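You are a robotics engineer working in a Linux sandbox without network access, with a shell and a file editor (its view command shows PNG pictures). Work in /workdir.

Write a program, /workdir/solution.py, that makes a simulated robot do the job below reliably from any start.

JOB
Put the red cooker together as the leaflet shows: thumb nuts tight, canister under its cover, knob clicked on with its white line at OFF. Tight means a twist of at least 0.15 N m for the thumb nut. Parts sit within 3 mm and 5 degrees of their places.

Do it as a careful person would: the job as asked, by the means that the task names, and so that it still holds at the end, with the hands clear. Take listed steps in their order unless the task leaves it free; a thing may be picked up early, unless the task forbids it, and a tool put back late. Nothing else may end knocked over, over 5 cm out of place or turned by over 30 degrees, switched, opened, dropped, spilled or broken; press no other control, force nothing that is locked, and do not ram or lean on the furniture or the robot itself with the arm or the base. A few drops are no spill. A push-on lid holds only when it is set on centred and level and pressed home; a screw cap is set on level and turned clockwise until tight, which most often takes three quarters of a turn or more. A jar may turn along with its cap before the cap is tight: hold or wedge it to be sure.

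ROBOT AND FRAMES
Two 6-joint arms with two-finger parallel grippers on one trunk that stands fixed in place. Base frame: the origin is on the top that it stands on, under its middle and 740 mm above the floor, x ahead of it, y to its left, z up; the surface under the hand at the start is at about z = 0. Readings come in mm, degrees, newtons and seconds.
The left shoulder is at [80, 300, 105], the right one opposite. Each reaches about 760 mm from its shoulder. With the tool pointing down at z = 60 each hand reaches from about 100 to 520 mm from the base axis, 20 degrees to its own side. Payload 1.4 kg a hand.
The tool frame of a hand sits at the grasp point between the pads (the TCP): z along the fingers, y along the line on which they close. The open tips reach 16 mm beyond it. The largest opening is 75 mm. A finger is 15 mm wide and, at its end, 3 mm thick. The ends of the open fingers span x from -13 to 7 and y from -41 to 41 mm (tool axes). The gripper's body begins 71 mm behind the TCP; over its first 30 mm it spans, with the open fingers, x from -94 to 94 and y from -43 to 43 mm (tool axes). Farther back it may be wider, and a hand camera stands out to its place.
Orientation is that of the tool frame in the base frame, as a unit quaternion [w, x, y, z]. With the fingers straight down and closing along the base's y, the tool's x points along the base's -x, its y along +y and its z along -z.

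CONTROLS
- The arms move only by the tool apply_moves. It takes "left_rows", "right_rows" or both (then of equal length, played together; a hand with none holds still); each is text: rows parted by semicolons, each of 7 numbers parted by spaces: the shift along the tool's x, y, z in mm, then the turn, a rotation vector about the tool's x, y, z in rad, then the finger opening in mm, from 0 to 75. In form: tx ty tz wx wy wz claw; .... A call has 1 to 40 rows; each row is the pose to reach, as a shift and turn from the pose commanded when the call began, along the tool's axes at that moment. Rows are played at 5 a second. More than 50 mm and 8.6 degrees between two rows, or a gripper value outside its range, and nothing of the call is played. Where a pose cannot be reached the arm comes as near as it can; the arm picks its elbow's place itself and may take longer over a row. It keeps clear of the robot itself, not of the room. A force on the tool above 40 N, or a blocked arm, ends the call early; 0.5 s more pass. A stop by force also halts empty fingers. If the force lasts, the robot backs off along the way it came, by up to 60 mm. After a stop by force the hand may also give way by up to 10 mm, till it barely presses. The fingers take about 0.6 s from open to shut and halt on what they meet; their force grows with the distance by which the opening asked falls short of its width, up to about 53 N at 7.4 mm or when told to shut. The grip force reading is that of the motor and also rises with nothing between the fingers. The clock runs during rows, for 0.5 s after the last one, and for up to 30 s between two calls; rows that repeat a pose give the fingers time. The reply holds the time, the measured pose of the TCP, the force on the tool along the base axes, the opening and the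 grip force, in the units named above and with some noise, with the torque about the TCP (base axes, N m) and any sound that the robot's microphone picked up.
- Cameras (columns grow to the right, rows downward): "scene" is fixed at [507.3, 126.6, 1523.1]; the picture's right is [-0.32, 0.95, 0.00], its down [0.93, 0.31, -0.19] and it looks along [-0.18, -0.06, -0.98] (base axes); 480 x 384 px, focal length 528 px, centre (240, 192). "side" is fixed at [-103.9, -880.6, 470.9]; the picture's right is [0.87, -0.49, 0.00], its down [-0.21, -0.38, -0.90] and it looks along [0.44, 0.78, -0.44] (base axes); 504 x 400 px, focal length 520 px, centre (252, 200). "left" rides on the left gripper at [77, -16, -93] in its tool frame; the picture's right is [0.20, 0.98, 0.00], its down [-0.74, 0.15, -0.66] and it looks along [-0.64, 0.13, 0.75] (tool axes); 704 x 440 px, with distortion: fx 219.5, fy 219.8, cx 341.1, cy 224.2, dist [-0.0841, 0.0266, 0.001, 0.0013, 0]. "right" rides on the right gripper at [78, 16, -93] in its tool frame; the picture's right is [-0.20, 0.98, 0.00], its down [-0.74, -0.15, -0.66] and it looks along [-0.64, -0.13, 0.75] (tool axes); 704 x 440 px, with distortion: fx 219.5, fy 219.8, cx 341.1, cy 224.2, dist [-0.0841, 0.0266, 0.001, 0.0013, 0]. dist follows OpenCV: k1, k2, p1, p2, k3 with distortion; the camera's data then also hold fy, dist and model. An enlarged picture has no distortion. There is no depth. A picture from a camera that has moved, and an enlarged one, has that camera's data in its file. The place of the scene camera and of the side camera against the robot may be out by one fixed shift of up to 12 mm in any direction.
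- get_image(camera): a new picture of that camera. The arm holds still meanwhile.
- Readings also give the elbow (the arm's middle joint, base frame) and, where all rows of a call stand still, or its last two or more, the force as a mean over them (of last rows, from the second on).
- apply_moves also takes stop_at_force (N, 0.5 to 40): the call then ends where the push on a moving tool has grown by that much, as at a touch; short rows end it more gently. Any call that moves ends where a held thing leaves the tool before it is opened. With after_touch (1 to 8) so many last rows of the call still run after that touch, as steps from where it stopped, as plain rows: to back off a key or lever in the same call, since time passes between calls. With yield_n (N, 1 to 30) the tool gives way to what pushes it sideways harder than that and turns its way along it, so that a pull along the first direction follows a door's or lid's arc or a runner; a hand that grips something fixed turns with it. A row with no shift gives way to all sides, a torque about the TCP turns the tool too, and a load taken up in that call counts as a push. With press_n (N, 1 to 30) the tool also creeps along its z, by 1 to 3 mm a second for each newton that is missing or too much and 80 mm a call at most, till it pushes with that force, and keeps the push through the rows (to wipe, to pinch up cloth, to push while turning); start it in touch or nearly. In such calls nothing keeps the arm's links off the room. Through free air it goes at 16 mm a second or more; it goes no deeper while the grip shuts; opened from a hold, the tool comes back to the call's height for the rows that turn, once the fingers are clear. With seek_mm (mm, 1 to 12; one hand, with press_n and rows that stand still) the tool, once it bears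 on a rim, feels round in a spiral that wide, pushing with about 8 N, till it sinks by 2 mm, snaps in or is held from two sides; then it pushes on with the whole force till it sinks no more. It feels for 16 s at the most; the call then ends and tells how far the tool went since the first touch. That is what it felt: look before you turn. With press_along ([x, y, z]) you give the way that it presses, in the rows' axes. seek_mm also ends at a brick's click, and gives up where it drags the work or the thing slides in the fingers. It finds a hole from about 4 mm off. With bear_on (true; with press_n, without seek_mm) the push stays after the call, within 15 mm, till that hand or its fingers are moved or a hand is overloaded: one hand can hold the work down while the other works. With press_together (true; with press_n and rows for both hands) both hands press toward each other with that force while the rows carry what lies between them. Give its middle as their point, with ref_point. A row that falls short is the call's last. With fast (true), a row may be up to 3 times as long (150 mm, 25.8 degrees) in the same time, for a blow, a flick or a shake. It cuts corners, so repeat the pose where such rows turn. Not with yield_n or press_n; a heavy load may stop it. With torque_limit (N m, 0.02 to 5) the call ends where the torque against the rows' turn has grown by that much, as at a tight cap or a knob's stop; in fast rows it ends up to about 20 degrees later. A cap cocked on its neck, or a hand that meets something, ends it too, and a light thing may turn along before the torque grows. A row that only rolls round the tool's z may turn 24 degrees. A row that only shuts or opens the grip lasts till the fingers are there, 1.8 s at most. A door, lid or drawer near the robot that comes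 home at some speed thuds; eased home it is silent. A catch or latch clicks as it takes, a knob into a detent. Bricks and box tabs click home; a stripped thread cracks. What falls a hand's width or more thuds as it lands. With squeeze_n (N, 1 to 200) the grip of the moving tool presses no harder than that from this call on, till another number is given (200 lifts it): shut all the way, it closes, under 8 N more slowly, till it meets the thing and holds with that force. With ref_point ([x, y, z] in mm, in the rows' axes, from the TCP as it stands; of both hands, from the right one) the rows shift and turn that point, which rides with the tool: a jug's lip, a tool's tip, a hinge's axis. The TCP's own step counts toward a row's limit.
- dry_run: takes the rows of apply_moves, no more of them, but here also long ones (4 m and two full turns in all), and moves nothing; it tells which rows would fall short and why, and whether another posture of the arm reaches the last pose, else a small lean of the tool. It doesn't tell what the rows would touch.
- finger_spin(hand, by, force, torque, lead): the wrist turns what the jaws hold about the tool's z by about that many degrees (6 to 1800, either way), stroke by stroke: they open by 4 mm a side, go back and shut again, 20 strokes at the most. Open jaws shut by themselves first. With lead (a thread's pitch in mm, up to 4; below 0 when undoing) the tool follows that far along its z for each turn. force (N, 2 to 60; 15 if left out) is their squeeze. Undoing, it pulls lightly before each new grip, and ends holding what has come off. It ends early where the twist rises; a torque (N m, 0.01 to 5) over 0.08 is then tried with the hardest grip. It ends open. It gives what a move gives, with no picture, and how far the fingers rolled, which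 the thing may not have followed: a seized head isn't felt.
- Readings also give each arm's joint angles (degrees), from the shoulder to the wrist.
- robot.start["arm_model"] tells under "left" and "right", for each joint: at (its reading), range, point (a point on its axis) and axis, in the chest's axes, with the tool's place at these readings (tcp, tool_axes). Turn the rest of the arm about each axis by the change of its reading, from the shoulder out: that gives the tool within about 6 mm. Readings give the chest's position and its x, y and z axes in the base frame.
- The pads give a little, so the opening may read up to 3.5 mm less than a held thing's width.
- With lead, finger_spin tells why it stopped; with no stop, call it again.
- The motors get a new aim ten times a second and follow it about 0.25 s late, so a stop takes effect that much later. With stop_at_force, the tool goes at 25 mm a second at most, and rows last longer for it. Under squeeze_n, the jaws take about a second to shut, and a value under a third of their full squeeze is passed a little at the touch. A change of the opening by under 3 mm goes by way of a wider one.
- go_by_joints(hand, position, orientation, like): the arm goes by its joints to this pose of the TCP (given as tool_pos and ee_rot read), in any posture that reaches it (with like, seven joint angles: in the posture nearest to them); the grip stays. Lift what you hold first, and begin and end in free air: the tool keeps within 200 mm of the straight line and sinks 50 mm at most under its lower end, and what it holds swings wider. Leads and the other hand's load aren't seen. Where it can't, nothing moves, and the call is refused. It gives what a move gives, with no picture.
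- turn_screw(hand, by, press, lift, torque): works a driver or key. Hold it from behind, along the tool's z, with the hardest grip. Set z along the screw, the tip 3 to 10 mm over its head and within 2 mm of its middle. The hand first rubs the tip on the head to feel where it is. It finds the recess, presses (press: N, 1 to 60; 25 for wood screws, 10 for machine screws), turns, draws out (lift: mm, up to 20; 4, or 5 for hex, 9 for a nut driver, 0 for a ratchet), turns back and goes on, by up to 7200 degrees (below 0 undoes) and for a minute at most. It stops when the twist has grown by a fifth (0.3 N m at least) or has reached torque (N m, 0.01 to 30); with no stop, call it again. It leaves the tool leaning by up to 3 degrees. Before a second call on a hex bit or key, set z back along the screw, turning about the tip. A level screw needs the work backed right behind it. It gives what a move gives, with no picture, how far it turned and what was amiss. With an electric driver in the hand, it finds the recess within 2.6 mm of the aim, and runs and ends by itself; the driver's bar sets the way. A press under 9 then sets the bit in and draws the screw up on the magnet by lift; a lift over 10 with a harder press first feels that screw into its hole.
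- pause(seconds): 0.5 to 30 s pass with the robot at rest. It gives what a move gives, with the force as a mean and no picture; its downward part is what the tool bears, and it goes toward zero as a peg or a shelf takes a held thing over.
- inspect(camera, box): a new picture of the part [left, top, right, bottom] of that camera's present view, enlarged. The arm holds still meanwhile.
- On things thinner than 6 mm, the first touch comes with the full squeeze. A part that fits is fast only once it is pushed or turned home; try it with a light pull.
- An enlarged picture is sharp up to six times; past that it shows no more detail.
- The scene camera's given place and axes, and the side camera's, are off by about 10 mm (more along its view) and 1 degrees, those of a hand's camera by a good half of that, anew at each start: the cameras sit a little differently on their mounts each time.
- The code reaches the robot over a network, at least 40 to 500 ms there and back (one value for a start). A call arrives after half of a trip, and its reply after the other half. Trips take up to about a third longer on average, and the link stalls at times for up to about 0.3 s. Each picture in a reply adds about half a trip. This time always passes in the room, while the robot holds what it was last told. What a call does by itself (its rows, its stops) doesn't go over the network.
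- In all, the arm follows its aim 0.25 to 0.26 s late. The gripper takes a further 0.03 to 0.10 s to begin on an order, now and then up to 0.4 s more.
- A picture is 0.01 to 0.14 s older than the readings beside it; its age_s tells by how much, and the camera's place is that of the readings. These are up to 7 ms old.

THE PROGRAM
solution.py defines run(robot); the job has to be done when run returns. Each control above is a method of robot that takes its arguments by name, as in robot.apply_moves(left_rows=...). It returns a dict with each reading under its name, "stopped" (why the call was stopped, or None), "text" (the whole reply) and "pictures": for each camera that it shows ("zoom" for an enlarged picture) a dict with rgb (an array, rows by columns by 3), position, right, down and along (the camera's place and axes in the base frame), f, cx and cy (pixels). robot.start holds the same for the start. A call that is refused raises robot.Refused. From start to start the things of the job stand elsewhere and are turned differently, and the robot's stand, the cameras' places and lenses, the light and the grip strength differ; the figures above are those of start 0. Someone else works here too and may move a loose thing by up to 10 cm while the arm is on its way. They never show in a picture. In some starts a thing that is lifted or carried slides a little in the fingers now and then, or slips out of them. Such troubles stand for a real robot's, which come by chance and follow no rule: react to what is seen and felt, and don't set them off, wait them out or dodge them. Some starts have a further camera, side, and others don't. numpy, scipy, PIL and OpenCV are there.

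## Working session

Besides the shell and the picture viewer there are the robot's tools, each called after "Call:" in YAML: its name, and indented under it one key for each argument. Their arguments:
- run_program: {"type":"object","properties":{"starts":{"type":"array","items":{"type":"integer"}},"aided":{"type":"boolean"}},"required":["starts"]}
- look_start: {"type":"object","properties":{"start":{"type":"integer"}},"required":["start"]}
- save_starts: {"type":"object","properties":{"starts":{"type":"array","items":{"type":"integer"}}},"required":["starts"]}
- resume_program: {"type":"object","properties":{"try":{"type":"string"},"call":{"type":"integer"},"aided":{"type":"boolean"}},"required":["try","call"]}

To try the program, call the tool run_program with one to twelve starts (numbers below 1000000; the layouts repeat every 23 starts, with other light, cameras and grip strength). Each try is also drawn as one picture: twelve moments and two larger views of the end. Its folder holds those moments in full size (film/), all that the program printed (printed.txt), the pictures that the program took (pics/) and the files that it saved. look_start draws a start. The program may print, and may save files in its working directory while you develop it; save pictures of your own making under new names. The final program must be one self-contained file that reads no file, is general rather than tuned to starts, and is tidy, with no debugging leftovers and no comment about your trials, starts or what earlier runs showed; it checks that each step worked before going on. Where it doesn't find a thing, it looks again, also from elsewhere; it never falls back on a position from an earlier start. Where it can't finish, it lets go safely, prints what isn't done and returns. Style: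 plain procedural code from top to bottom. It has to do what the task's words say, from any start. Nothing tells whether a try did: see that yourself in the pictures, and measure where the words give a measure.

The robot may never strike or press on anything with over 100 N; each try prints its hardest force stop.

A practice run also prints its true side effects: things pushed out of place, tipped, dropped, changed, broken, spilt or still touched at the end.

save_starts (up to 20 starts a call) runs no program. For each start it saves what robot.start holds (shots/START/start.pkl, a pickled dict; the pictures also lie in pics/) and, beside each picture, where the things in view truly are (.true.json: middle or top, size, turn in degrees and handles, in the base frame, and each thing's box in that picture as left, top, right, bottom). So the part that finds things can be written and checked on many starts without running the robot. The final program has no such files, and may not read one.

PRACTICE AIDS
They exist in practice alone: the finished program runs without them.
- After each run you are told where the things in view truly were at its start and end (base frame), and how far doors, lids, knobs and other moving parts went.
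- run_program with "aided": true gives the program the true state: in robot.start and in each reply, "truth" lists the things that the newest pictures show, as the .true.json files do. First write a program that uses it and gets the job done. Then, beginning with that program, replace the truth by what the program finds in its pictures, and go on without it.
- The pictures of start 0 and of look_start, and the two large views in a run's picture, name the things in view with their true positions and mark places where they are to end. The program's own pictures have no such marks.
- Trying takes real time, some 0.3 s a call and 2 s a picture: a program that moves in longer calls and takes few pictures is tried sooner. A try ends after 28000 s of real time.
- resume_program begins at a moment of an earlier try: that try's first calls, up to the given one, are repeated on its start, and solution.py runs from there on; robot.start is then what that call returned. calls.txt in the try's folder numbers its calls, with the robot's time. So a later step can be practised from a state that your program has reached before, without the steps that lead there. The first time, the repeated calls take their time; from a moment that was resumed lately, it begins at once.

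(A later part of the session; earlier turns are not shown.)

View /workdir/tmp/a.png

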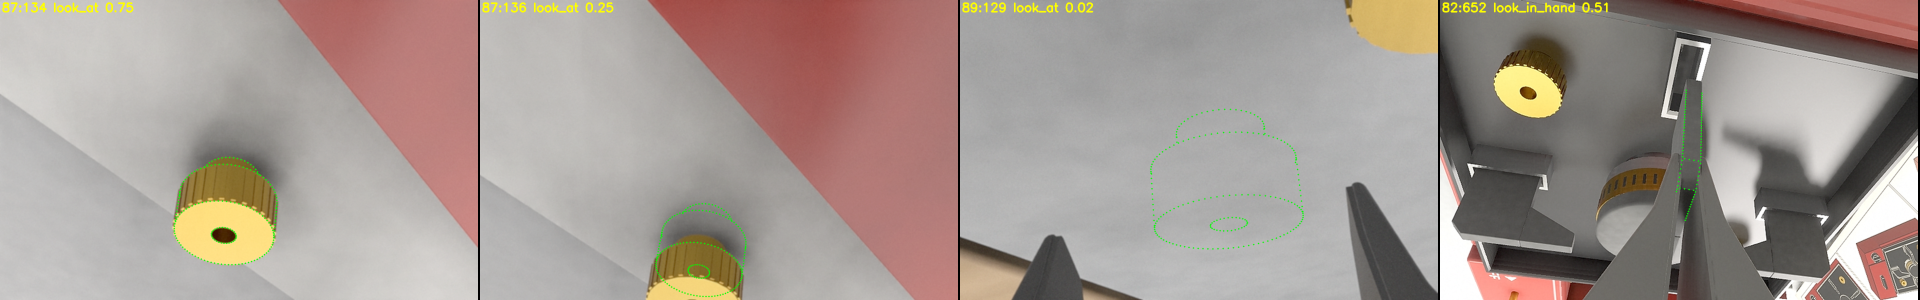

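```bash
cd /workdir; wc -l src/*; cat src/j_job.py
```

```text
  209 src/a_geom.py
  122 src/b_fit.py
  156 src/c_parts.py
  109 src/d_arm.py
  117 src/e_room.py
  199 src/f_move.py
  208 src/g_look.py
  175 src/h_survey.py
  179 src/i_plan.py
  503 src/j_job.py
 1977 total


# ---------------------------------------------------------------- close looks

TILTS = [turn(2, a) @ turn(0, 16) @ turn(2, -a) for a in range(0, 360, 60)]


def level(T, kind):
    """The pose set upright about the part's middle."""
    return shift(*carry(T, kind.middle)) @ turn(2, yaw_of(T)) @ shift(*-kind.middle)


def unrolled(T):
    """A canister's pose, rolled about its axis until its z points up as far as it can."""
    return T @ turn(1, np.degrees(np.arctan2(T[2, 0], T[2, 2])))


def viewpoint(arm, kind, T, grip, height):
    """Joint angles from which to look at a part: over its grip, but aside where it would show edge-on."""
    return hover(arm, T @ grip @ shift(y=-40 * arm.side * on_edge(kind, T) * abs(grip[1, 1])), height)


def look_at(arm, thing, reach):
    """Find a thing's pose with a hand's camera, within reach mm of where it is thought to be."""
    kind, centre = thing.kind, shift(*thing.kind.middle)
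    if thing.place is not None or (reach > 6 and over_cooker(thing.T[:3, 3])):
        look_at_cooker(arm, shift(*carry(inv(cell.cooker.T), thing.T[:3, 3])), min(reach, 10), thing)
    if thing.place is not None:
        return
    view = snap(arm, carry(thing.T, kind.corners), reach + 4)
    swings, trust = [EYE], stiffness(reach, 8)
    if reach > 6:
        swings += [shift(z=7), shift(z=-7), *[D for D in TILTS if not on_edge(kind, thing.T)]]
        swings += [turn(2, a) for a in (-8, -3, 3, 8) if kind.period != ROUND]
        swings += [shift(y=y) for y in (-18, -9, 9, 18) if kind is CANISTER]
        swings += [D @ turn(2, 180) for D in swings if kind.period == 360]
    if on_edge(kind, thing.T):
        trust = stiffness(reach, (2, 2, 8)) if reach > 6 else stiffness(2, 1)
    guesses = [thing.T @ centre @ D @ inv(centre) for D in swings]
    m, behind = showing(kind, thing.T), [t for t in (cell.cooker, *mounted()) if t is not thing]
    fit = sight(view, m, guesses, reach, trust, behind, keep=len(guesses) // 3 + 2)
    if kind is CANISTER:
        fit.T = unrolled(fit.T)
    if tilt_of(fit.T) < 25 and not on_edge(kind, thing.T):
        upright = sight(view, m, [level(fit.T, kind)], 2, stiffness(5, (0.7, 0.7, 5)), behind, keep=1)
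        fit = upright if upright.score > fit.score - 0.05 else fit
    if fit.score < (0.38 if reach > 6 else 0.3):
        forget(thing)
        raise Setback(f'the {kind.name} is not where it was')
    thing.T = by_holes(view, fit.T, behind) if kind is PAN and reach > 6 else fit.T


def holds(arm):
    return max(arm.width - 5, 1.2) < finger_gap(arm) < arm.width + 3


def look_in_hand(arm, also=np.zeros((0, 3))):
    """Find how the held thing lies in the fingers. Gives the picture, which also takes in the further points.

    The farther it would have slid or swung, the more clearly the picture has to say so.
    """
    kind, pads, behind = arm.held.kind, tool(arm) @ shift(z=9.5), [cell.cooker, *mounted()]
    if not holds(arm):
        raise Setback(f'the {kind.name} is not in the fingers')
    was, pinched = tool(arm) @ arm.steady_grip, tool(arm) @ arm.first_grip
    view = snap(arm, np.r_[carry(was, kind.corners), also], 10)
    depth = 16 - carry(arm.first_grip, kind.corners)[:, 2].min()
    sunk = [shift(z=-drop) @ pinched for drop in np.arange(0, np.clip(depth - 1, 1, 21), 5)]
    swung = [pads @ turn(1, a) @ inv(pads) @ was for a in (0, -5, 5, -12, 12)]
    m = showing(kind, was) if over_cooker(was[:3, 3]) else kind.shape
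    kept = sight(view, m, [was], 1, stiffness(0.6, 0.5), behind, keep=0)

    def credit(fit):
        mm, degrees = norm(carry(fit.T, kind.middle) - carry(was, kind.middle)), angle_of(inv(was) @ fit.T)
        doubt = 0.04 + min(mm / 150, 0.08) + min(degrees / 40, 0.2)
        return fit.score if fit is kept else fit.score * min(fit.length / (0.9 * kept.length + 1), 1) - doubt

    fit = max(kept, sight(view, m, [was] + sunk, 8, stiffness(3, 1.5), behind),
              sight(view, m, swung, 8, stiffness(3, 4), behind), key=credit)
    if fit.score < (0.15 if kind.paint == 'black' else 0.25):
        arm.grip = arm.steady_grip = arm.first_grip
        raise Setback(f'the {kind.name} does not lie in the fingers as it should')
    arm.grip = inv(tool(arm)) @ (was @ unrolled(inv(was) @ fit.T) if kind is CANISTER else fit.T)
    if fit is not kept or fit.score > arm.steady_score:
        arm.steady_grip, arm.steady_score = arm.grip, fit.score
    return view


def in_pan(points):
    return abs(points[..., :2]).max(-1) < 106


def look_at_cooker(arm, seat, reach, screen):
    """Find the cooker's pose as this arm has it in its present posture, past the thing that screens the seat."""
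    m = assembly()
    broad = screen.kind is PAN or screen.kind is COVER
    if screen.kind.radius < 50:
        m = portion(m, lambda points: in_pan(points) == in_pan(seat[:3, 3]))
    view = snap(arm, carry(cell.cooker.T, m.points), 5)
    depth = 1.5 if broad else reach / 2
    guesses = [cell.cooker.T @ seat @ shift(z=h) for h in (0, -depth, depth)]
    fit = sight(view, moved(m, inv(seat)), guesses, reach, stiffness((reach, reach, depth), (0.5, 0.5, 1)), [screen])
    if 0 < fit.score < 0.25:
        raise Setback('the cooker is not where it was')
    set_cooker(fit.T @ inv(seat))


def look_at_seat(arm, seat, reach):
    """Find the held thing and the cooker, and then, close up, the very feature that is to take the thing."""
    thing, kind = arm.held, arm.held.kind
    look_at_cooker(arm, seat, reach, thing)
    view = look_in_hand(arm, carry(cell.cooker.T @ seat, kind.corners))
    if kind.radius < 50:
        guide = next(t for t in (cell.cooker, *mounted()) if t.kind is kind.guide)
        m = moved(guide.kind.shape, inv(cell.cooker.T @ seat) @ guide.T)
        m = portion(m, lambda points: norm(points[:, :2]) < kind.radius)
        fit = sight(view, m, [cell.cooker.T @ seat], 1, stiffness((1.2, 1.2, 0.05), 0.02),
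                    [t for t in (thing, *mounted()) if t is not guide], keep=0)
        set_cooker(fit.T @ inv(seat))


def off_seat(kind, T, seat):
    """How far a part at pose T is from its seat: sideways, upward at its highest corner, and in degrees."""
    D = inv(cell.cooker.T @ seat) @ T
    twist = 0 if kind.period == ROUND else wrap(yaw_of(D), kind.period)
    D = unrolled(D) if kind is CANISTER else D
    return np.array([norm((carry(D, kind.middle) - kind.middle)[:2]), (carry(D, kind.corners) - kind.corners)[:, 2].max(),
                     np.hypot(twist, tilt_of(D))])


def entered(kind, T, seat):
    """Whether a part at pose T has gone into its seat, or as far onto its peg as it goes freely.

    The canister has play along its bay and so has to be nearer.
    """
    limits = 2 if kind is CANISTER else 5, kind.proud + 1.1 if kind.proud else 0.55 * kind.entry, 6
    return (off_seat(kind, T, seat) < limits).all()


def sits(arm, thing, seat):
    """Whether a hand's camera shows the thing in its seat."""
    kind = thing.kind
    thing.T = cell.cooker.T @ seat
    look_at_cooker(arm, seat, 5, thing)
    thing.T = cell.cooker.T @ seat
    view = snap(arm, carry(thing.T, kind.corners), 12)
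    m, behind = showing(kind, thing.T), [cell.cooker, *mounted()]
    home = sight(view, m, [thing.T], 1, stiffness(1, 0.5), behind, keep=0)
    astray = sight(view, m, [thing.T @ shift(z=h) for h in (0, kind.entry / 2, kind.entry)], 6, stiffness(5, 6), behind)
    fit = astray if astray.score * min(astray.length / (home.length + 1), 1) > home.score + 0.1 else home
    thing.T = fit.T
    limits = [3 + kind.radius / 100, min(0.6 * kind.entry, 2 + kind.radius / 20), 4]
    return fit.score > 0.25 and (off_seat(kind, thing.T, seat) < limits).all()


# ---------------------------------------------------------------- picking up and putting down

def sink(arm, goal, step, push, steer=False):
    """Lower the tool onto a pose in steps, until it is there or bears on something and lags by push mm. Gives the height left."""
    height = left = tool(arm)[2, 3] - goal[2, 3]
    bears = False
    while left > 0.6 and left - height < (push if bears else 3 * push):
        height = height - 2 if left - height > 2 else max(height - step, min(height - 2, 0))
        miss = glide(arm, shift(z=height) @ goal, 4)
        bears, left = left - height + miss[2] < 0.6 or push_on(arm) > 9, height - miss[2]
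        if steer and miss[2] > -2:
            make_up(arm, miss * [0.7, 0.7, 0])
    return left


def rise(arm, height):
    """Go straight up, as far as the joints allow."""
    start = tool(arm)
    follow(arm, [above(arm, start, h) for h in np.linspace(0, height, int(height / 5) + 2)[1:]], 10)


def grasp(plan):
    arm, thing, kind = plan.arm, plan.thing, plan.thing.kind
    depth = carry(thing.T, kind.corners)[:, 2].max() - carry(thing.T @ plan.grip, [0, 0, 16])[2]
    near = above(arm, thing.T @ plan.grip, min(depth, 20) + 8)
    if on_edge(kind, thing.T):
        travel(arm, near)
    settle(arm, pose_at(arm, near))
    look_at(arm, thing, 5)
    if sink(arm, thing.T @ plan.grip, 8, 4, steer=True) > 5:
        raise Setback(f'the fingers do not get round the {kind.name}')
    arm.width = plan.width
    set_gap(arm, 0, squeeze_n=200)
    if not holds(arm):
        raise Setback(f'the fingers missed the {kind.name}')
    grip = inv(tool(arm)) @ thing.T
    pinch = grip @ plan.grip
    squared = shift(pinch[0, 3], 0, pinch[2, 3]) @ swing(pinch[:3, 1], EYE[1, :3]) @ shift(*-pinch[:3, 3]) @ grip
    arm.grip = arm.steady_grip = arm.first_grip = squared
    arm.held, arm.steady_score, thing.place = thing, 0.0, None


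def lift(arm):
    rise(arm, lift_of(arm.held.kind, arm.held.T) + 15)
    look_in_hand(arm)


def best_spin(plan):
    """Which of the ways to set the held thing at the plan's end suits the hand best."""
    arm = plan.arm
    for grip in inv(arm.grip), plan.grip:
        cost, end = put_costs(arm, plan.thing, plan.end, plan.seated, (plan.tipped @ grip)[None], np.array([arm.width]))
        if cost[0] < np.inf:
            return inv(plan.end) @ end[0]
    raise Setback(f'there is no room to put the {plan.thing.kind.name} down')


def let_go(arm):
    thing = arm.held
    thing.T = tool(arm) @ arm.grip
    set_gap(arm, arm.width + thing.kind.play)
    arm.held = None


def set_down(plan, by_sight=True):
    arm = plan.arm
    end = plan.end @ best_spin(plan) @ plan.tipped
    travel(arm, hover(arm, end @ inv(arm.grip), 34))
    if by_sight:
        look_in_hand(arm)
    goal = end @ inv(arm.grip)
    settle(arm, shift(z=16) @ goal)
    sink(arm, shift(z=-12) @ goal, 4, 3.5)
    let_go(arm)
    rise(arm, 40)


# ---------------------------------------------------------------- fitting a part

TIGHT = 0.24
NUDGES = np.array([(0, 0), (0, 0), (0, -1), (0, 1), (0, 0), (-1, 0), (1, 0), (0, -2), (0, 2),
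                   (-1, 1), (1, -1), (-1, -1), (1, 1), (-2, 0), (2, 0)])


def engage(arm, seat):
    """Lower the held thing into its seat. Where it stays on the rim, lift it and try again, allowing for how it missed.

    The canister goes down a little forward, till its end is past the stop behind it.
    """
    thing, kind = arm.held, arm.held.kind
    bias, forward = np.zeros(2), np.array([0, -4 * (kind is CANISTER)])

    def goal(height, aside=(0, 0)):
        return cell.cooker.T @ seat @ shift(*aside, height) @ inv(arm.grip)

    if kind is PAN:
        inward = unit((cell.cooker.T - goal(0))[:2, 3])
        travel(arm, hover(arm, shift(*55 * inward) @ goal(0), 50))
    else:
        travel(arm, hover(arm, goal(0), kind.peek + 16))
    look_at_seat(arm, seat, 10)
    for nudge in NUDGES * kind.slop:
        if clearance(placed_balls(seat @ inv(arm.grip), hand_balls(arm.side, arm.width)), bundle(assembly().hulls)) < -6:
            raise Setback(f'the {kind.name} has slid too far in the fingers')
        settle(arm, pose_at(arm, above(arm, goal(0), kind.peek)))
        look_at_seat(arm, seat, 3)
        swoop(arm, goal(kind.entry + 2.5, nudge - bias + forward), 0.45 if kind.radius < 50 else 0.7)
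        if forward.any():
            sink(arm, goal(16, nudge - bias + forward), 6, 3.5)
        sink(arm, goal(kind.proud - 2, nudge - bias), 6, 3.5)
        unloaded = cell.cooker.T
        look_at_cooker(arm, seat, 4, thing)
        look_in_hand(arm)
        if entered(kind, tool(arm) @ arm.grip, seat):
            return
        if off_seat(kind, tool(arm) @ arm.grip, seat)[2] < 5:
            bias += 0.5 * np.clip((inv(cell.cooker.T @ seat) @ tool(arm) @ arm.grip)[:2, 3] - nudge, -3, 3)
        set_cooker(unloaded)
        rise(arm, kind.peek - 4)
    raise Setback(f'the {kind.name} does not go into its place')


def twist_on(arm):
    """The torque with which the work holds against a clockwise turn."""
    return cell.reply[arm.name + '_moment'][2]


def stroke_range(arm, nut, seat, grip):
    """The angles about the stud, from the first to the last, through which the hand can turn a nut."""
    packed = obstacles(without=[nut])

    def fits(a):
        T = cell.cooker.T @ seat @ turn(2, a) @ grip
        return strain(arm, T, 8) + crowding(arm, T, 26 + NUT.play, packed) < 7

    first = last = 0
    for _ in range(10):
        last -= 15 * (first - last < 150 and fits(last - 15))
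        first += 15 * (first - last < 150 and fits(first + 15))
    return first, min(last, first - 30)


def screw(arm, seat, grip):
    """Run the held nut down its stud, stroke by stroke with a light grip, and tighten it with a hard one."""
    nut, upright = arm.held, cell.cooker.T @ seat
    first, last = stroke_range(arm, nut, seat, grip)
    centres = {a: (tool(arm) @ arm.grip)[:3, 3] for a in (first, last)}

    def pose(a):
        centre = centres[last] + (centres[first] - centres[last]) * (a - last) / (first - last)
        return shift(*centre - upright[:3, 3]) @ upright @ turn(2, a)

    def sweep(a, b, gap, wait, hold=grip, **options):
        arm.gap = gap
        way = [pose(c) @ hold for c in [a] * wait + list(np.linspace(a, b, int(abs(b - a) / 15.1) + 2)[1:]) + [b]]
        if not follow(arm, joints_at(arm, np.array(way)), 11, **options):
            raise Setback(f'the {arm.name} arm was held up')
        return way[-1][:3, 3] - tool(arm)[:3, 3]

    def find_centre(a):
        nut.T = pose(a)
        look_at(arm, nut, 6)
        centres[a] = middle_of(nut) - NUT.middle

    nut.T, arm.held = tool(arm) @ arm.grip, None
    sweep(0, last, 0, 0, inv(arm.grip), squeeze_n=18)
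    idle, wide = [0.08], arm.width + NUT.play
    for stroke in range(int(360 * (NUT.proud + 3) / (first - last)) + 4):
        if stroke % 4 == 0:
            set_gap(arm, wide)
            find_centre(last)
        miss = sweep(last, first, wide, 3)
        make_up(arm, 0.8 * miss)
        if stroke % 4 == 0:
            find_centre(first)
        if stroke % 4 == 0 or norm(miss) > 2:
            sweep(first, first, wide, 0)
        sweep(first, first - 2.5, 0, 3, squeeze_n=200)
        if not holds(arm):
            raise Setback('the fingers missed the thumb nut')
        a, twists = first - 2.5, [twist_on(arm) - np.median(idle)]
        while 0.08 < twists[-1] < TIGHT and len(twists) < 14:
            sweep(a, a - 1.2, 0, 0)
            a -= 1.2
            twists.append(twist_on(arm) - np.median(idle))
        if twists[-1] >= TIGHT or (len(twists) == 14 and np.median(twists[7:]) > 0.18):
            set_gap(arm, wide)
            return
        idle.append(min(twist_on(arm), 0.16))
        sweep(a, last, 0, 0, squeeze_n=18)
    raise Setback('the thumb nut does not come tight')


def click_on(arm):
    """Press the held knob down its spindle until it snaps in, and let go of it."""
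    start, arm.held.T, arm.held = tool(arm), tool(arm) @ arm.grip, None
    for depth in range(3, 19, 3):
        glide(arm, shift(z=-depth) @ start, 3)
        if 'snap' in cell.reply['text'] or push_on(arm) > 22:
            break
    glide(arm, tool(arm))
    set_gap(arm, arm.width + KNOB.play)


def insert(plan):
    """Fit the held thing, let go of it and see that it sits as it should."""
    arm, thing, kind = plan.arm, plan.thing, plan.thing.kind
    if plan.begun and kind.proud:
        seat = min(plan.seat @ kind.spins, key=lambda T: angle_of(inv(cell.cooker.T @ T) @ thing.T))
    else:
        lift(arm)
        seat = plan.seat @ best_spin(plan)
        engage(arm, seat)
    if kind is NUT:
        screw(arm, seat, plan.grip)
    elif kind is KNOB:
        click_on(arm)
    else:
        let_go(arm)
    rise(arm, 45 if kind is CANISTER else 28)
    thing.T = cell.cooker.T @ seat
    if kind is PRONG:
        travel(arm, viewpoint(arm, kind, thing.T, plan.grip, 45))
    if not sits(arm, thing, seat):
        raise Setback(f'the {kind.name} does not sit in its place')
    thing.place = seat


def move_part(kind, seats):
    """Take one part to its seat, or to a better place on the way there."""
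    set_cooker(shift(*cell.cooker.T[:2, 3]) @ turn(2, yaw_of(cell.cooker.T)))
    if not loose(kind):
        raise Setback(f'no {kind.name} is to be seen')
    plan = plan_step(kind, seats)
    if plan.cost == np.inf:
        cell.berth = max(cell.berth - 4, -5)
        raise Setback(f'no hand can bring the {kind.name} to its place')
    arm, thing = plan.arm, plan.thing
    thing.T = plan.start
    park(other(arm))
    arm.gap = wide_gap(kind, thing.T, plan.width)
    travel(arm, viewpoint(arm, kind, thing.T, plan.grip, 55))
    look_at(arm, thing, 20)
    plan.begun = plan.seated and entered(kind, thing.T, plan.seat)
    if plan.begun and not kind.proud and sits(arm, thing, plan.seat):
        thing.place = plan.seat
    elif thing.place is not None or (norm((thing.T - plan.start)[:3, 3]) < 12 and angle_of(inv(thing.T) @ plan.start) < 8):
        grasp(plan)
        if plan.seated:
            insert(plan)
        else:
            lift(arm)
            set_down(plan)


def stow(arm):
    """Set down what a hand still holds: where it came from, on the free spot that suits it best, or else just below."""
    thing, kind, grips = arm.held, arm.held.kind, inv(arm.grip)[None]
    spots = [T for rest in kind.rests for T in free_spots(thing, rest)]
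    spots = [thing.T] * (kind is not PRONG) + sorted(spots, key=lambda T: grip_costs(arm, kind, T, grips, 15)[0][0])[:20]
    costs = [put_costs(arm, thing, T, False, grips, np.array([arm.width]))[0][0] + 3 * (T is not thing.T) for T in spots]
    if min(costs, default=np.inf) < np.inf:
        set_down(Record(arm=arm, thing=thing, end=spots[np.argmin(costs)], tipped=EYE, grip=grips[0], seated=False), False)
    else:
        sink(arm, shift(z=-tool(arm)[2, 3]) @ tool(arm), 6, 3.5)
        let_go(arm)
        rise(arm, 40)


def clear_hands():
    """Empty both hands and lift them clear."""
    ask('pause', seconds=1)
    for arm in cell.arms:
        if arm.held and not holds(arm):
            forget(arm.held)
            arm.held = None
        if arm.held:
            rise(arm, 30)
            stow(arm)
        elif tool(arm)[2, 2] < -0.3:
            set_gap(arm, max(arm.gap, finger_gap(arm) + 8))
            rise(arm, 40)


def do_step(kind, seats):
    """Fill the seats. After a setback, clear the hands and look round anew."""
    upset, cell.berth = False, BERTH
    for _ in range(5 * len(seats) + 6):
        try:
            if upset:
                clear_hands()
            if upset or missing(kind):
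                survey([kind])
            upset = False
            move_part(kind, seats)
        except Setback as setback:
            print(f'Setback: {setback}.')
            upset = True
            for arm in cell.arms:
                arm.failures.append(tool(arm))
        if all(holder_of(kind, seat) for seat in seats):
            return True
    return False


def wake(robot):
    cell.robot, cell.lenses = robot, robot.start['pictures']
    cell.arms = [make_arm('left', 1), make_arm('right', -1)]
    cell.things, cell.fixtures, cell.cooker, cell.berth = [], [], None, BERTH
    cell.bare = np.zeros(PLAN.shape[:2], bool)
    cell.scene = cell.given_scene = make_view(cell.lenses['scene']).T
    take_readings(robot.start)
    for arm in cell.arms:
        arm.mount = arm.seen_mount = arm.given_mount = inv(read_pose(robot.start, arm)) @ make_view(cell.lenses[arm.name]).T
        start_afresh(arm)


def get_ready():
    """Find the cooker and the parts, and calibrate the cameras and arms against the cooker."""
    find_cooker()
    for arm in cell.arms:
        park(arm)
    view = snap(None, carry(cell.cooker.T, COOKER.corners), 30)
    sightings = [(view, sight(view, COOKER.shape, [cell.cooker.T], 8, stiffness(25, 1.5)))]
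    for arm in cell.arms[::-1]:
        park(other(arm))
        sightings = calibrate(arm, sightings)
    park(cell.arms[0])
    find_leaflet()
    survey(PARTS, closely=False)
    cell.fixtures = [hulls_at(solid(rect(-8, 32, -7, 7), -8, 16), t.T)[0] for t in loose(PRONG) if on_edge(PRONG, t.T)]
    cell.fixtures += [hulls_at(solid(rect(-28, 28, -55, 55), -37, -12), t.T)[0] for t in loose(CANISTER)]


def run(robot):
    wake(robot)
    todo = list(STEPS)
    try:
        get_ready()
        while todo and do_step(*todo[0]):
            todo.pop(0)
        if todo:
            clear_hands()
        for arm in cell.arms:
            park(arm)
    except Setback as setback:
        print(f'Stopped: {setback}.')
    print('Not fitted: ' + ', '.join(kind.name for kind, _ in todo) + '.' if todo else 'The cooker is put together.')
```

```bash
cd /workdir; cat src/c_parts.py src/i_plan.py
```

```text
# ---------------------------------------------------------------- the parts

BOARD = 8.0
DECK = 60.0
FLOOR = DECK + 3
STUDS = [(62, 62), (-62, -62)]
BAY = shift(158.8, 30.7)
SPINDLE = shift(159, -93)
ROUND = 15
LEANS = np.arange(-65, 71, 5)


def peg(r, z0, z1, tip_r, taper):
    return merge(cone(r, z0, r, z1 - taper, 1, (0,)), cone(r, z1 - taper, tip_r, z1, 1, (1,)))


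def pegs_shape():
    return merge(peg(8.9, 62, 81.8, 6.5, 4.8), *[moved(peg(3, 62, 72.4, 2, 3.1), shift(*xy)) for xy in STUDS])


def cooker_shape():
    yoke = [prism(rect(x0, x1, -66.7, -61.8), 11, z, 2)
            for x0, x1, z in ((-27.6, -17.7, 43.5), (-17.7, 17.7, 23.3), (17.7, 27.6, 43.5))]
    bay = merge(walls(-46.8, 46.8, -90.7, 90.7, 3.5, 11, 71.7, 3), prism(rect(-19.8, 19.8, 79.2, 87.2), 11, 37.8, 2), *yoke)
    valve = merge(rounded(-47.1, 46.6, -30, 32.9, 8, 72.6, 5.2, 3), peg(3, 72.6, 82.8, 1.8, 2.8),
                  loop([(-30, -5.1), (-23, 0), (-30, 5.1)], 72.8, 1))
    return merge(rounded(-111.5, 112, -122.6, 122.6, 8, 62, 5.2, 3), walls(-111, 111, -111, 111, 3.1, 62, 67.7, 3),
                 pegs_shape(), moved(bay, BAY), moved(valve, SPINDLE))


def pan_shape():
    outer = rect(58.4, 97.6, -6.6, 6.6)
    socket = merge(solid(outer, 3, 17), loop(outer, 17, 1.2, 1), loop(rect(60.8, 95.2, -4.2, 4.2), 17, 1.2, -1))
    return merge(walls(-105, 105, -105, 105, 2, 0, 22, 3), solid(rect(-105, 105, -105, 105), 0, 3), circle(11.4, 3, 1.5),
                 *[moved(circle(4.3, 3, 1.2), shift(*xy)) for xy in STUDS],
                 *[moved(socket, turn(2, a)) for a in (0, 90, 180, 270)])


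def nut_shape():
    return merge(cone(13, 7, 13, 18, 1), cone(8, 0, 8, 7, 1), circle(3.25, 18, 0.7), circle(3.25, 0, 0.7))


def base_shape():
    return merge(cone(22.1, 0, 22.1, 9, 1.5), cone(28, 9, 28, 18, 1.5), cone(18, 18, 18, 23.5, 1.5),
                 cone(18, 23.5, 16.5, 25, 1.5, (1,)), circle(9.5, 25, 1.2), circle(9.5, 0, 1.2))


def ring_shape():
    return merge(cone(29, 0, 29, 14, 1.5), circle(18.55, 14, 1.5), circle(18.55, 0, 1.5))


def cap_shape():
    return merge(cone(17.5, 0, 17.5, 8.5, 1.5), cone(29, 8.5, 29, 16, 1.5))


def prong_shape():
    outline = np.array([(-4, 2.1), (-2.2, 0.3), (25.9, 0.3), (27.7, 2.1), (27.7, 45.6), (21.9, 51.7), (-27.7, 51.7),
                        (-27.7, 43.7), (-4, 32)])
    pieces = [solid([*piece, (-4, 51.7)], -2.65, 2.65) for piece in (outline[:6], outline[6:])]
    return moved(merge(cage(outline, -2.65, 2.65, 1.2), *pieces), turn(0, 90))


def knob_shape():
    return merge(cone(19, 0, 16, 11.2, 1.2), rounded(-17.9, 17.9, -5.8, 5.8, 9.2, 26.2, 2.5, 1),
                 loop(rect(-17, -3, -1.5, 1.5), 26.4, 0.6, 1))


def canister_shape():
    band = merge(circle(25, 37.9, 2, 1), circle(25, 54.4, 2, -1))
    body = merge(cone(25, -48.5, 25, -45.7, 2, ()), cone(25, -45.7, 25, 70.4, 2), cone(25, 70.4, 24, 77.5, 2, ()))
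    nose = merge(cone(2, -77.5, 2, -69.4, 1), cone(15.2, -69.4, 15.2, -58.5, 1.5, (0,)), cone(18.2, -58.5, 25, -48.5, 2, ()))
    return moved(merge(band, body, nose), turn(0, -90))


def cover_shape():
    return merge(prism(rect(-47, 47, -91, 91), 6, 8.4, 3), solid(rect(-42, 42, -86, 86), 0, 6),
                 rounded(-5.8, 5.8, -27.8, 27.8, 7.4, 26, 3, 1.2))


def all_round(T, step):
    return [turn(2, a) @ T for a in range(0, 360, step)]


def both_ways(*poses):
    return [T @ turn(2, a) for T in poses for a in (0, 180)]


def grip_at(pinch, lean):
    """The tool's pose with the pads' middle at the pinch, closing along its y, the tips equally low at any lean."""
    T = turn(1, 180 - lean) @ shift(1, 0, -9.5)
    lowest = carry(T, [[6.1, 0, 15.2], [0.5, 0, 16], [-5.1, 0, 15.2]])[:, 2].min()
    return pinch @ shift(z=-6.5 - lowest) @ T


def kind(name, shape, paint, period, count=1, lies=(), proof=0.47, guide=None, play=0.0, entry=0.0, peek=0.0, slop=(2.4, 2.4),
         proud=0.0, tip=0, pinches=()):
    """What is known of a part. Turned about its z by the period it looks the same. It also lies rolled about its x.

    It counts as found if the share proof of its edges shows. The guide is the part that centres it. It is lined up
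    at the height peek over its seat and engages at the height entry, from as far off as the slop (along its x
    and y). Until it is screwed or pressed home, it stands proud by so much. The fingers open by play to let go
    of it, and with up to tip degrees of lean it then rights itself. Its pinches come in groups, each with its width
    there, the best first.
    """
    middle = (shape.points.min(0) + shape.points.max(0)) / 2
    outline = np.concatenate([edges_from(shape, eye).points for eye in ([900, 600, 300], [-900, -600, 300])])
    corners = outline[ConvexHull(outline).vertices]
    rests = [turn(0, roll) @ shift(*-middle) for roll in (0, *lies)]
    grips = [(grip_at(pinch, lean), width, ((lean - 8) / 22) ** 2 + rank ** 1.5)
             for rank, (width, group) in enumerate(pinches) for pinch in group for lean in LEANS]
    return Record(name=name, shape=shape, paint=paint, period=period, count=count, proof=proof, guide=guide, play=play,
                  entry=entry, peek=peek or entry + 12, slop=slop, proud=proud, tip=tip, middle=middle, corners=corners,
                  radius=norm(corners - middle).max(), rests=[shift(z=-carry(T, corners)[:, 2].min()) @ T for T in rests],
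                  spins=np.array(all_round(EYE, period)), grips=np.array([g[0] for g in grips]),
                  widths=np.array([g[1] for g in grips]), dislike=np.array([g[2] for g in grips]))


def from_aside(height, rolls, out=0.0):
    """Pinches along a part's x, for when it lies rolled about that axis."""
    return both_ways(*[shift(z=height) @ turn(0, -roll) @ shift(z=out) @ ACROSS for roll in rolls])


ACROSS = turn(2, 90)
COOKER = kind('cooker', cooker_shape(), 'red', 360, proof=0.3)
PAN = kind('drip pan', pan_shape(), 'black', 180, guide=COOKER, play=12, entry=13, peek=16,
           pinches=[(2, both_ways(*[turn(2, a) @ shift(x, 104, 14.5) for a in (0, 90) for x in (-26, 26)]))])
NUT = kind('thumb nut', nut_shape(), 'brass', ROUND, count=2, lies=(90, 180, 54), proof=0.44, guide=COOKER, play=14,
           entry=9.5, tip=25, slop=(1.2, 1.2), proud=6.3,
           pinches=[(26, [shift(z=13)]), (26, [shift(z=12.5) @ turn(1, roll) for roll in (90, -90)])])
BASE = kind('burner base', base_shape(), 'steel', ROUND, guide=COOKER, play=12, entry=19, pinches=[(56, [shift(z=13.5)])])
RING = kind('flame ring', ring_shape(), 'brass', ROUND, guide=BASE, play=12, entry=7,
            pinches=[(58, [shift(z=10.5)]), (12, both_ways(shift(0, 23, 10.5)))])
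CAP = kind('burner cap', cap_shape(), 'black', ROUND, guide=RING, play=12, entry=9, pinches=[(58, [shift(z=14.5)])])
PRONG = kind('pot prong', prong_shape(), 'black', 360, count=4, lies=(90, -90), proof=0.58, guide=PAN, play=7, entry=14,
             slop=(2, 1.5), pinches=[(56, from_aside(42, (0,))), (56, from_aside(46, (0,))),
                                     (5.9, both_ways(shift(11, 0, 38), shift(-8, 0, 43))), (56, from_aside(45, (90, -90), 5))])
KNOB = kind('control knob', knob_shape(), 'black', 360, lies=(110, -110, 180), proof=0.52, guide=COOKER, play=14,
            entry=10, tip=40, slop=(1.2, 1.2), proud=5,
            pinches=[(11.6, both_ways(shift(z=20))), (35.8, from_aside(20, (0,))), (35.8, from_aside(17, (90, -90)))])
CANISTER = kind('gas canister', canister_shape(), 'blue', 360, guide=COOKER, play=6, entry=25, peek=67,
                pinches=[(50, both_ways(*[shift(0, y, 2) @ ACROSS for y in ys])) for ys in ([8], [-20, 36])])
COVER = kind('canister cover', cover_shape(), 'red', 180, guide=COOKER, play=14, entry=6, slop=(2, 2),
             pinches=[(55.6, [shift(z=18)]), (11.6, [shift(z=18) @ ACROSS])])

# The steps of the leaflet: each part with its seats in the cooker's frame.
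STEPS = [(PAN, [shift(z=DECK)]),
         (NUT, [shift(*xy, FLOOR) for xy in STUDS]),
         (BASE, [shift(z=FLOOR)]),
         (RING, [shift(z=FLOOR + 18)]),
         (CAP, [shift(z=FLOOR + 23.5)]),
         (PRONG, all_round(shift(66, 0, FLOOR), 90)),
         (KNOB, [SPINDLE @ shift(z=72.8)]),
         (CANISTER, [BAY @ shift(0, 0.3, 41)]),
         (COVER, [BAY @ shift(z=66)])]


# ---------------------------------------------------------------- choosing hands and grips

def wide_gap(kind, T, width):
    """How far the fingers open to get round a part at pose T."""
    return np.minimum(75.0, width + kind.play + (0 if over_cooker(T[:3, 3]) else 9))


def strain(arm, poses, rise):
    """How awkward each tool pose is, together with a straight rise from it. Infinite if out of reach."""
    q = joints_at(arm, np.stack([poses, shift(z=rise) @ poses]))
    spare = leeway(q).min(0) - [0, 0, 6, 0, 0, 2]
    cost = (np.maximum(0, 1 - spare / [10, 10, 30, 10, 10, 20]) ** 2).sum(-1) * 3 + ((q[0, ..., 4] - 90) / 45) ** 2
    for failed in arm.failures:
        cost = cost + 3 * np.exp(-(((poses - failed)[..., :2, :] * [3, 3, 3, 0.03]) ** 2).sum((-1, -2)))
    return np.where((spare.min(-1) > 1.5) & (poses[..., 2, 2] < -0.3), cost + (poses[..., 2, 1] / 0.3) ** 2, np.inf)


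def crowding(arm, T, gap, packed):
    """How tight a tool pose is for the arm. Infinite if it would touch anything."""
    hand = hand_balls(arm.side, gap)
    outer, own = room(arm, joints_at(arm, T), hand, packed, alone=True)
    if outer < -1.5 or own < 0:
        return np.inf
    body = clearance(placed_balls(T, hand[hand[:, 2] < -40]), packed)
    return max(0, 1 - outer / 3) + 2 * max(0, 1 - body / 14) + max(0, 1 - own / 12)


def grip_costs(arm, kind, T, grips, rise, gaps=None, packed=None, sweep=0):
    """For each grip, the cost of holding a part at pose T with it, and the best of the poses that look like T.

    With a sweep, the hand also has to be able to turn the part clockwise by so many of its periods.
    """
    alike = T @ kind.spins
    poses = alike[:, None] @ grips
    costs = strain(arm, poses, rise)
    if packed is not None:
        for spin, grip in zip(*np.nonzero(np.isfinite(costs))):
            costs[spin, grip] += crowding(arm, poses[spin, grip], gaps[grip], packed)
    costs = np.max([np.roll(costs, k, 0) for k in range(sweep + 1)], 0)
    return costs.min(0), alike[costs.argmin(0)]


def lift_of(kind, T):
    """How far a part has to rise straight to come free."""
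    return kind.entry + 10 if kind is PRONG or carry(T, kind.corners)[:, 2].max() > 70 else 12


def ground_under(kind, T):
    """The plane of the table or board on which a part lies."""
    return np.array([[0, 0, 1, 2 - min(carry(T, kind.corners)[:, 2].min(), BOARD)]])


def pick_costs(arm, thing, T, grips, widths):
    kind = thing.kind
    packed = obstacles([thing], hulls_at(kind.shape, T) * (kind is not RING) + [ground_under(kind, T)], max(-cell.berth, 0))
    return grip_costs(arm, kind, T, grips, lift_of(kind, T), wide_gap(kind, T, widths), packed)


def put_costs(arm, thing, T, seated, grips, widths, gone=()):
    """At a seat, the hand must not lean so far that its camera cannot look down on the work."""
    kind = thing.kind
    costs, ends = grip_costs(arm, kind, T, grips, kind.entry + 9 if seated else 12, widths + kind.play,
                             obstacles([thing, *gone], [ground_under(kind, T)]), 3 if seated and kind is NUT else 0)
    return np.where(seated & (grips[:, 2, 0] < -0.6), np.inf, costs), ends


def tipping(kind, costs):
    """For each grip, the least cost of putting a part down with the hand leaning as for a nearby grip, and that grip."""
    tips = abs(LEANS[:, None] - LEANS)
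    table = costs.reshape(-1, 1, len(LEANS)) + np.where(tips <= kind.tip, (tips / 12) ** 2, np.inf)
    return table.min(-1).ravel(), (table.argmin(-1) + len(LEANS) * np.arange(len(table))[:, None]).ravel()


def plan_carry(thing, start, end, seated):
    """The best arm and grip to take a thing from start to end in one go."""
    kind, plans = thing.kind, [Record(cost=np.inf)]
    for arm in cell.arms:
        picks, puts = [grip_costs(arm, kind, T, kind.grips, 0)[0] for T in (start, end)]
        to_pick = np.isfinite(picks + (puts if seated else tipping(kind, puts)[0]))
        to_put = to_pick if seated else np.isfinite(puts + tipping(kind, picks)[0])
        if to_pick.any():
            starts = np.array([start] * len(picks))
            picks[to_pick], starts[to_pick] = pick_costs(arm, thing, start, kind.grips[to_pick], kind.widths[to_pick])
            puts[to_put] = put_costs(arm, thing, end, seated, kind.grips[to_put], kind.widths[to_put])[0]
            puts, leans = (puts, range(len(puts))) if seated else tipping(kind, puts)
            costs = picks + puts + kind.dislike
            k = costs.argmin()
            plans.append(Record(cost=costs[k], thing=thing, arm=arm, start=starts[k], end=end, seated=seated, seat=None,
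                                grip=kind.grips[k], width=kind.widths[k], tipped=kind.grips[leans[k]] @ inv(kind.grips[k])))
    return min(plans, key=lambda plan: plan.cost)


def free_spots(thing, rest):
    """Poses at which a thing can lie in this way on the table or a board, where these were seen to be bare."""
    kind, spots = thing.kind, []
    packed = obstacles(without=[thing])
    reach = np.r_[np.ptp(carry(rest, kind.corners), axis=0)[:2] / 2 + 12, 0]
    patch = np.stack(np.meshgrid(*[np.linspace(-r, r, int(r / 4) + 1) for r in reach]), -1).reshape(-1, 3)
    for x in range(130, 521, 30):
        for y in middle_of(cell.cooker)[1] + np.arange(-510, 511, 30):
            for yaw in range(0, kind.period if tilt_of(rest) < 1 else 360, 45):
                T = shift(x, y) @ turn(2, yaw)
                balls = np.c_[carry(shift(z=12) @ T, patch), np.full(len(patch), 10)]
                if cell.bare[plan_index(balls)].all() and clearance(balls, packed) > 0:
                    spots.append(shift(z=BOARD / 2) @ T @ rest)
    return spots


def plan_relay(thing, goal, rest):
    """The best way to lay a thing on a free spot from where either hand can take it on.

    From upright it goes on to the goal, and from its side to upright.
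    """
    kind, grips, widths, upright = thing.kind, thing.kind.grips, thing.kind.widths, tilt_of(rest) < 1
    picks = np.array([pick_costs(arm, thing, thing.T, grips, widths)[0] for arm in cell.arms]) + kind.dislike
    if upright:
        onward = np.array([put_costs(arm, thing, goal, True, grips, widths)[0] for arm in cell.arms]) + kind.dislike
    else:
        onward = np.where(grips[:, 2, 2] < -0.45, 0, np.inf)
    best, spots, hopes = Record(cost=np.inf), free_spots(thing, rest), []
    for T in spots:
        there = np.array([grip_costs(arm, kind, T, grips, 15)[0] for arm in cell.arms])
        hopes.append((picks + [tipping(kind, c)[0] for c in there]).min() + (there + onward).min()
                     + norm(T[:3, 3] - thing.T[:3, 3]) / 1000)
    for rank, k in enumerate(np.argsort(hopes)[:30]):
        if hopes[k] + 0.1 * rank + 0.3 >= best.cost:
            break
        plan = plan_carry(thing, thing.T, spots[k], False)
        if plan.cost < best.cost:
            plan.cost += (np.array([pick_costs(arm, thing, spots[k], grips, widths)[0] for arm in cell.arms]) + onward).min()
            best = min(best, plan, key=lambda p: p.cost)
    best.cost += 2 if upright else 12
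    return best


def plan_prongs(seats):
    """The first move of the cheapest series that fills the sockets. A prong may go from socket to socket."""
    holders = [holder_of(PRONG, seat) for seat in seats] + loose(PRONG)
    poses = [thing.T if thing else cell.cooker.T @ seats[k] for k, thing in enumerate(holders)]
    things = [thing or make_thing(PRONG, T) for thing, T in zip(holders, poses)]
    picks = [[pick_costs(arm, thing, thing.T, PRONG.grips, PRONG.widths)[0] for arm in cell.arms] for thing in things]
    puts = [[put_costs(arm, thing, thing.T, True, PRONG.grips, PRONG.widths, loose(PRONG))[0] for arm in cell.arms]
            for thing in things[:4]]
    moves = (np.array(picks)[:, None] + puts + PRONG.dislike).min((2, 3)) + 2
    queue, done = [(0.0, [bool(thing) for thing in holders], [])], set()
    best = (sum(queue[0][1][:4]), 0.0, [])
    while queue:
        cost, filled, series = heapq.heappop(queue)
        best = max(best, (sum(filled[:4]), -cost, series))
        if tuple(filled) not in done:
            done.add(tuple(filled))
            for a, b in np.argwhere(np.isfinite(moves)).tolist():
                in_the_way = [k for k in np.flatnonzero(filled) if norm(middle_of(things[k]) - middle_of(things[b])) < 50]
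                if filled[a] and not filled[b] and set(in_the_way) <= {a}:
                    after = [(full and k != a) or k == b for k, full in enumerate(filled)]
                    heapq.heappush(queue, (cost + moves[a, b], after, series + [(a, b)]))
    if not best[2]:
        return Record(cost=np.inf)
    a, b = best[2][0]
    plan = plan_carry(holders[a], poses[a], poses[b], True)
    plan.seat = seats[b]
    return plan


def plan_step(kind, seats):
    """The next move that brings a loose part to an empty seat, or nearer to it. One that is already at a seat goes first."""
    pairs = [(thing, seat) for thing in loose(kind) for seat in seats if not holder_of(kind, seat)]
    begun = [(thing, seat) for thing, seat in pairs if (off_seat(kind, thing.T, seat) < [11, 30, 7]).all()]
    plans = [plan_prongs(seats)] if kind is PRONG and not begun else []
    for thing, seat in [] if plans else begun or pairs:
        end = cell.cooker.T @ seat
        plans.append(plan_carry(thing, shift(z=max(0, (thing.T - end)[2, 3])) @ end if begun else thing.T, end, True))
        plans[-1].seat = seat
    for rest, worth in zip(kind.rests, (3, 20)):
        if not begun and min(plan.cost for plan in plans) > (20 if kind is PRONG else worth):
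            plans.append(plan_relay(pairs[0][0], cell.cooker.T @ pairs[0][1], rest))
    return min(plans, key=lambda plan: plan.cost)
```

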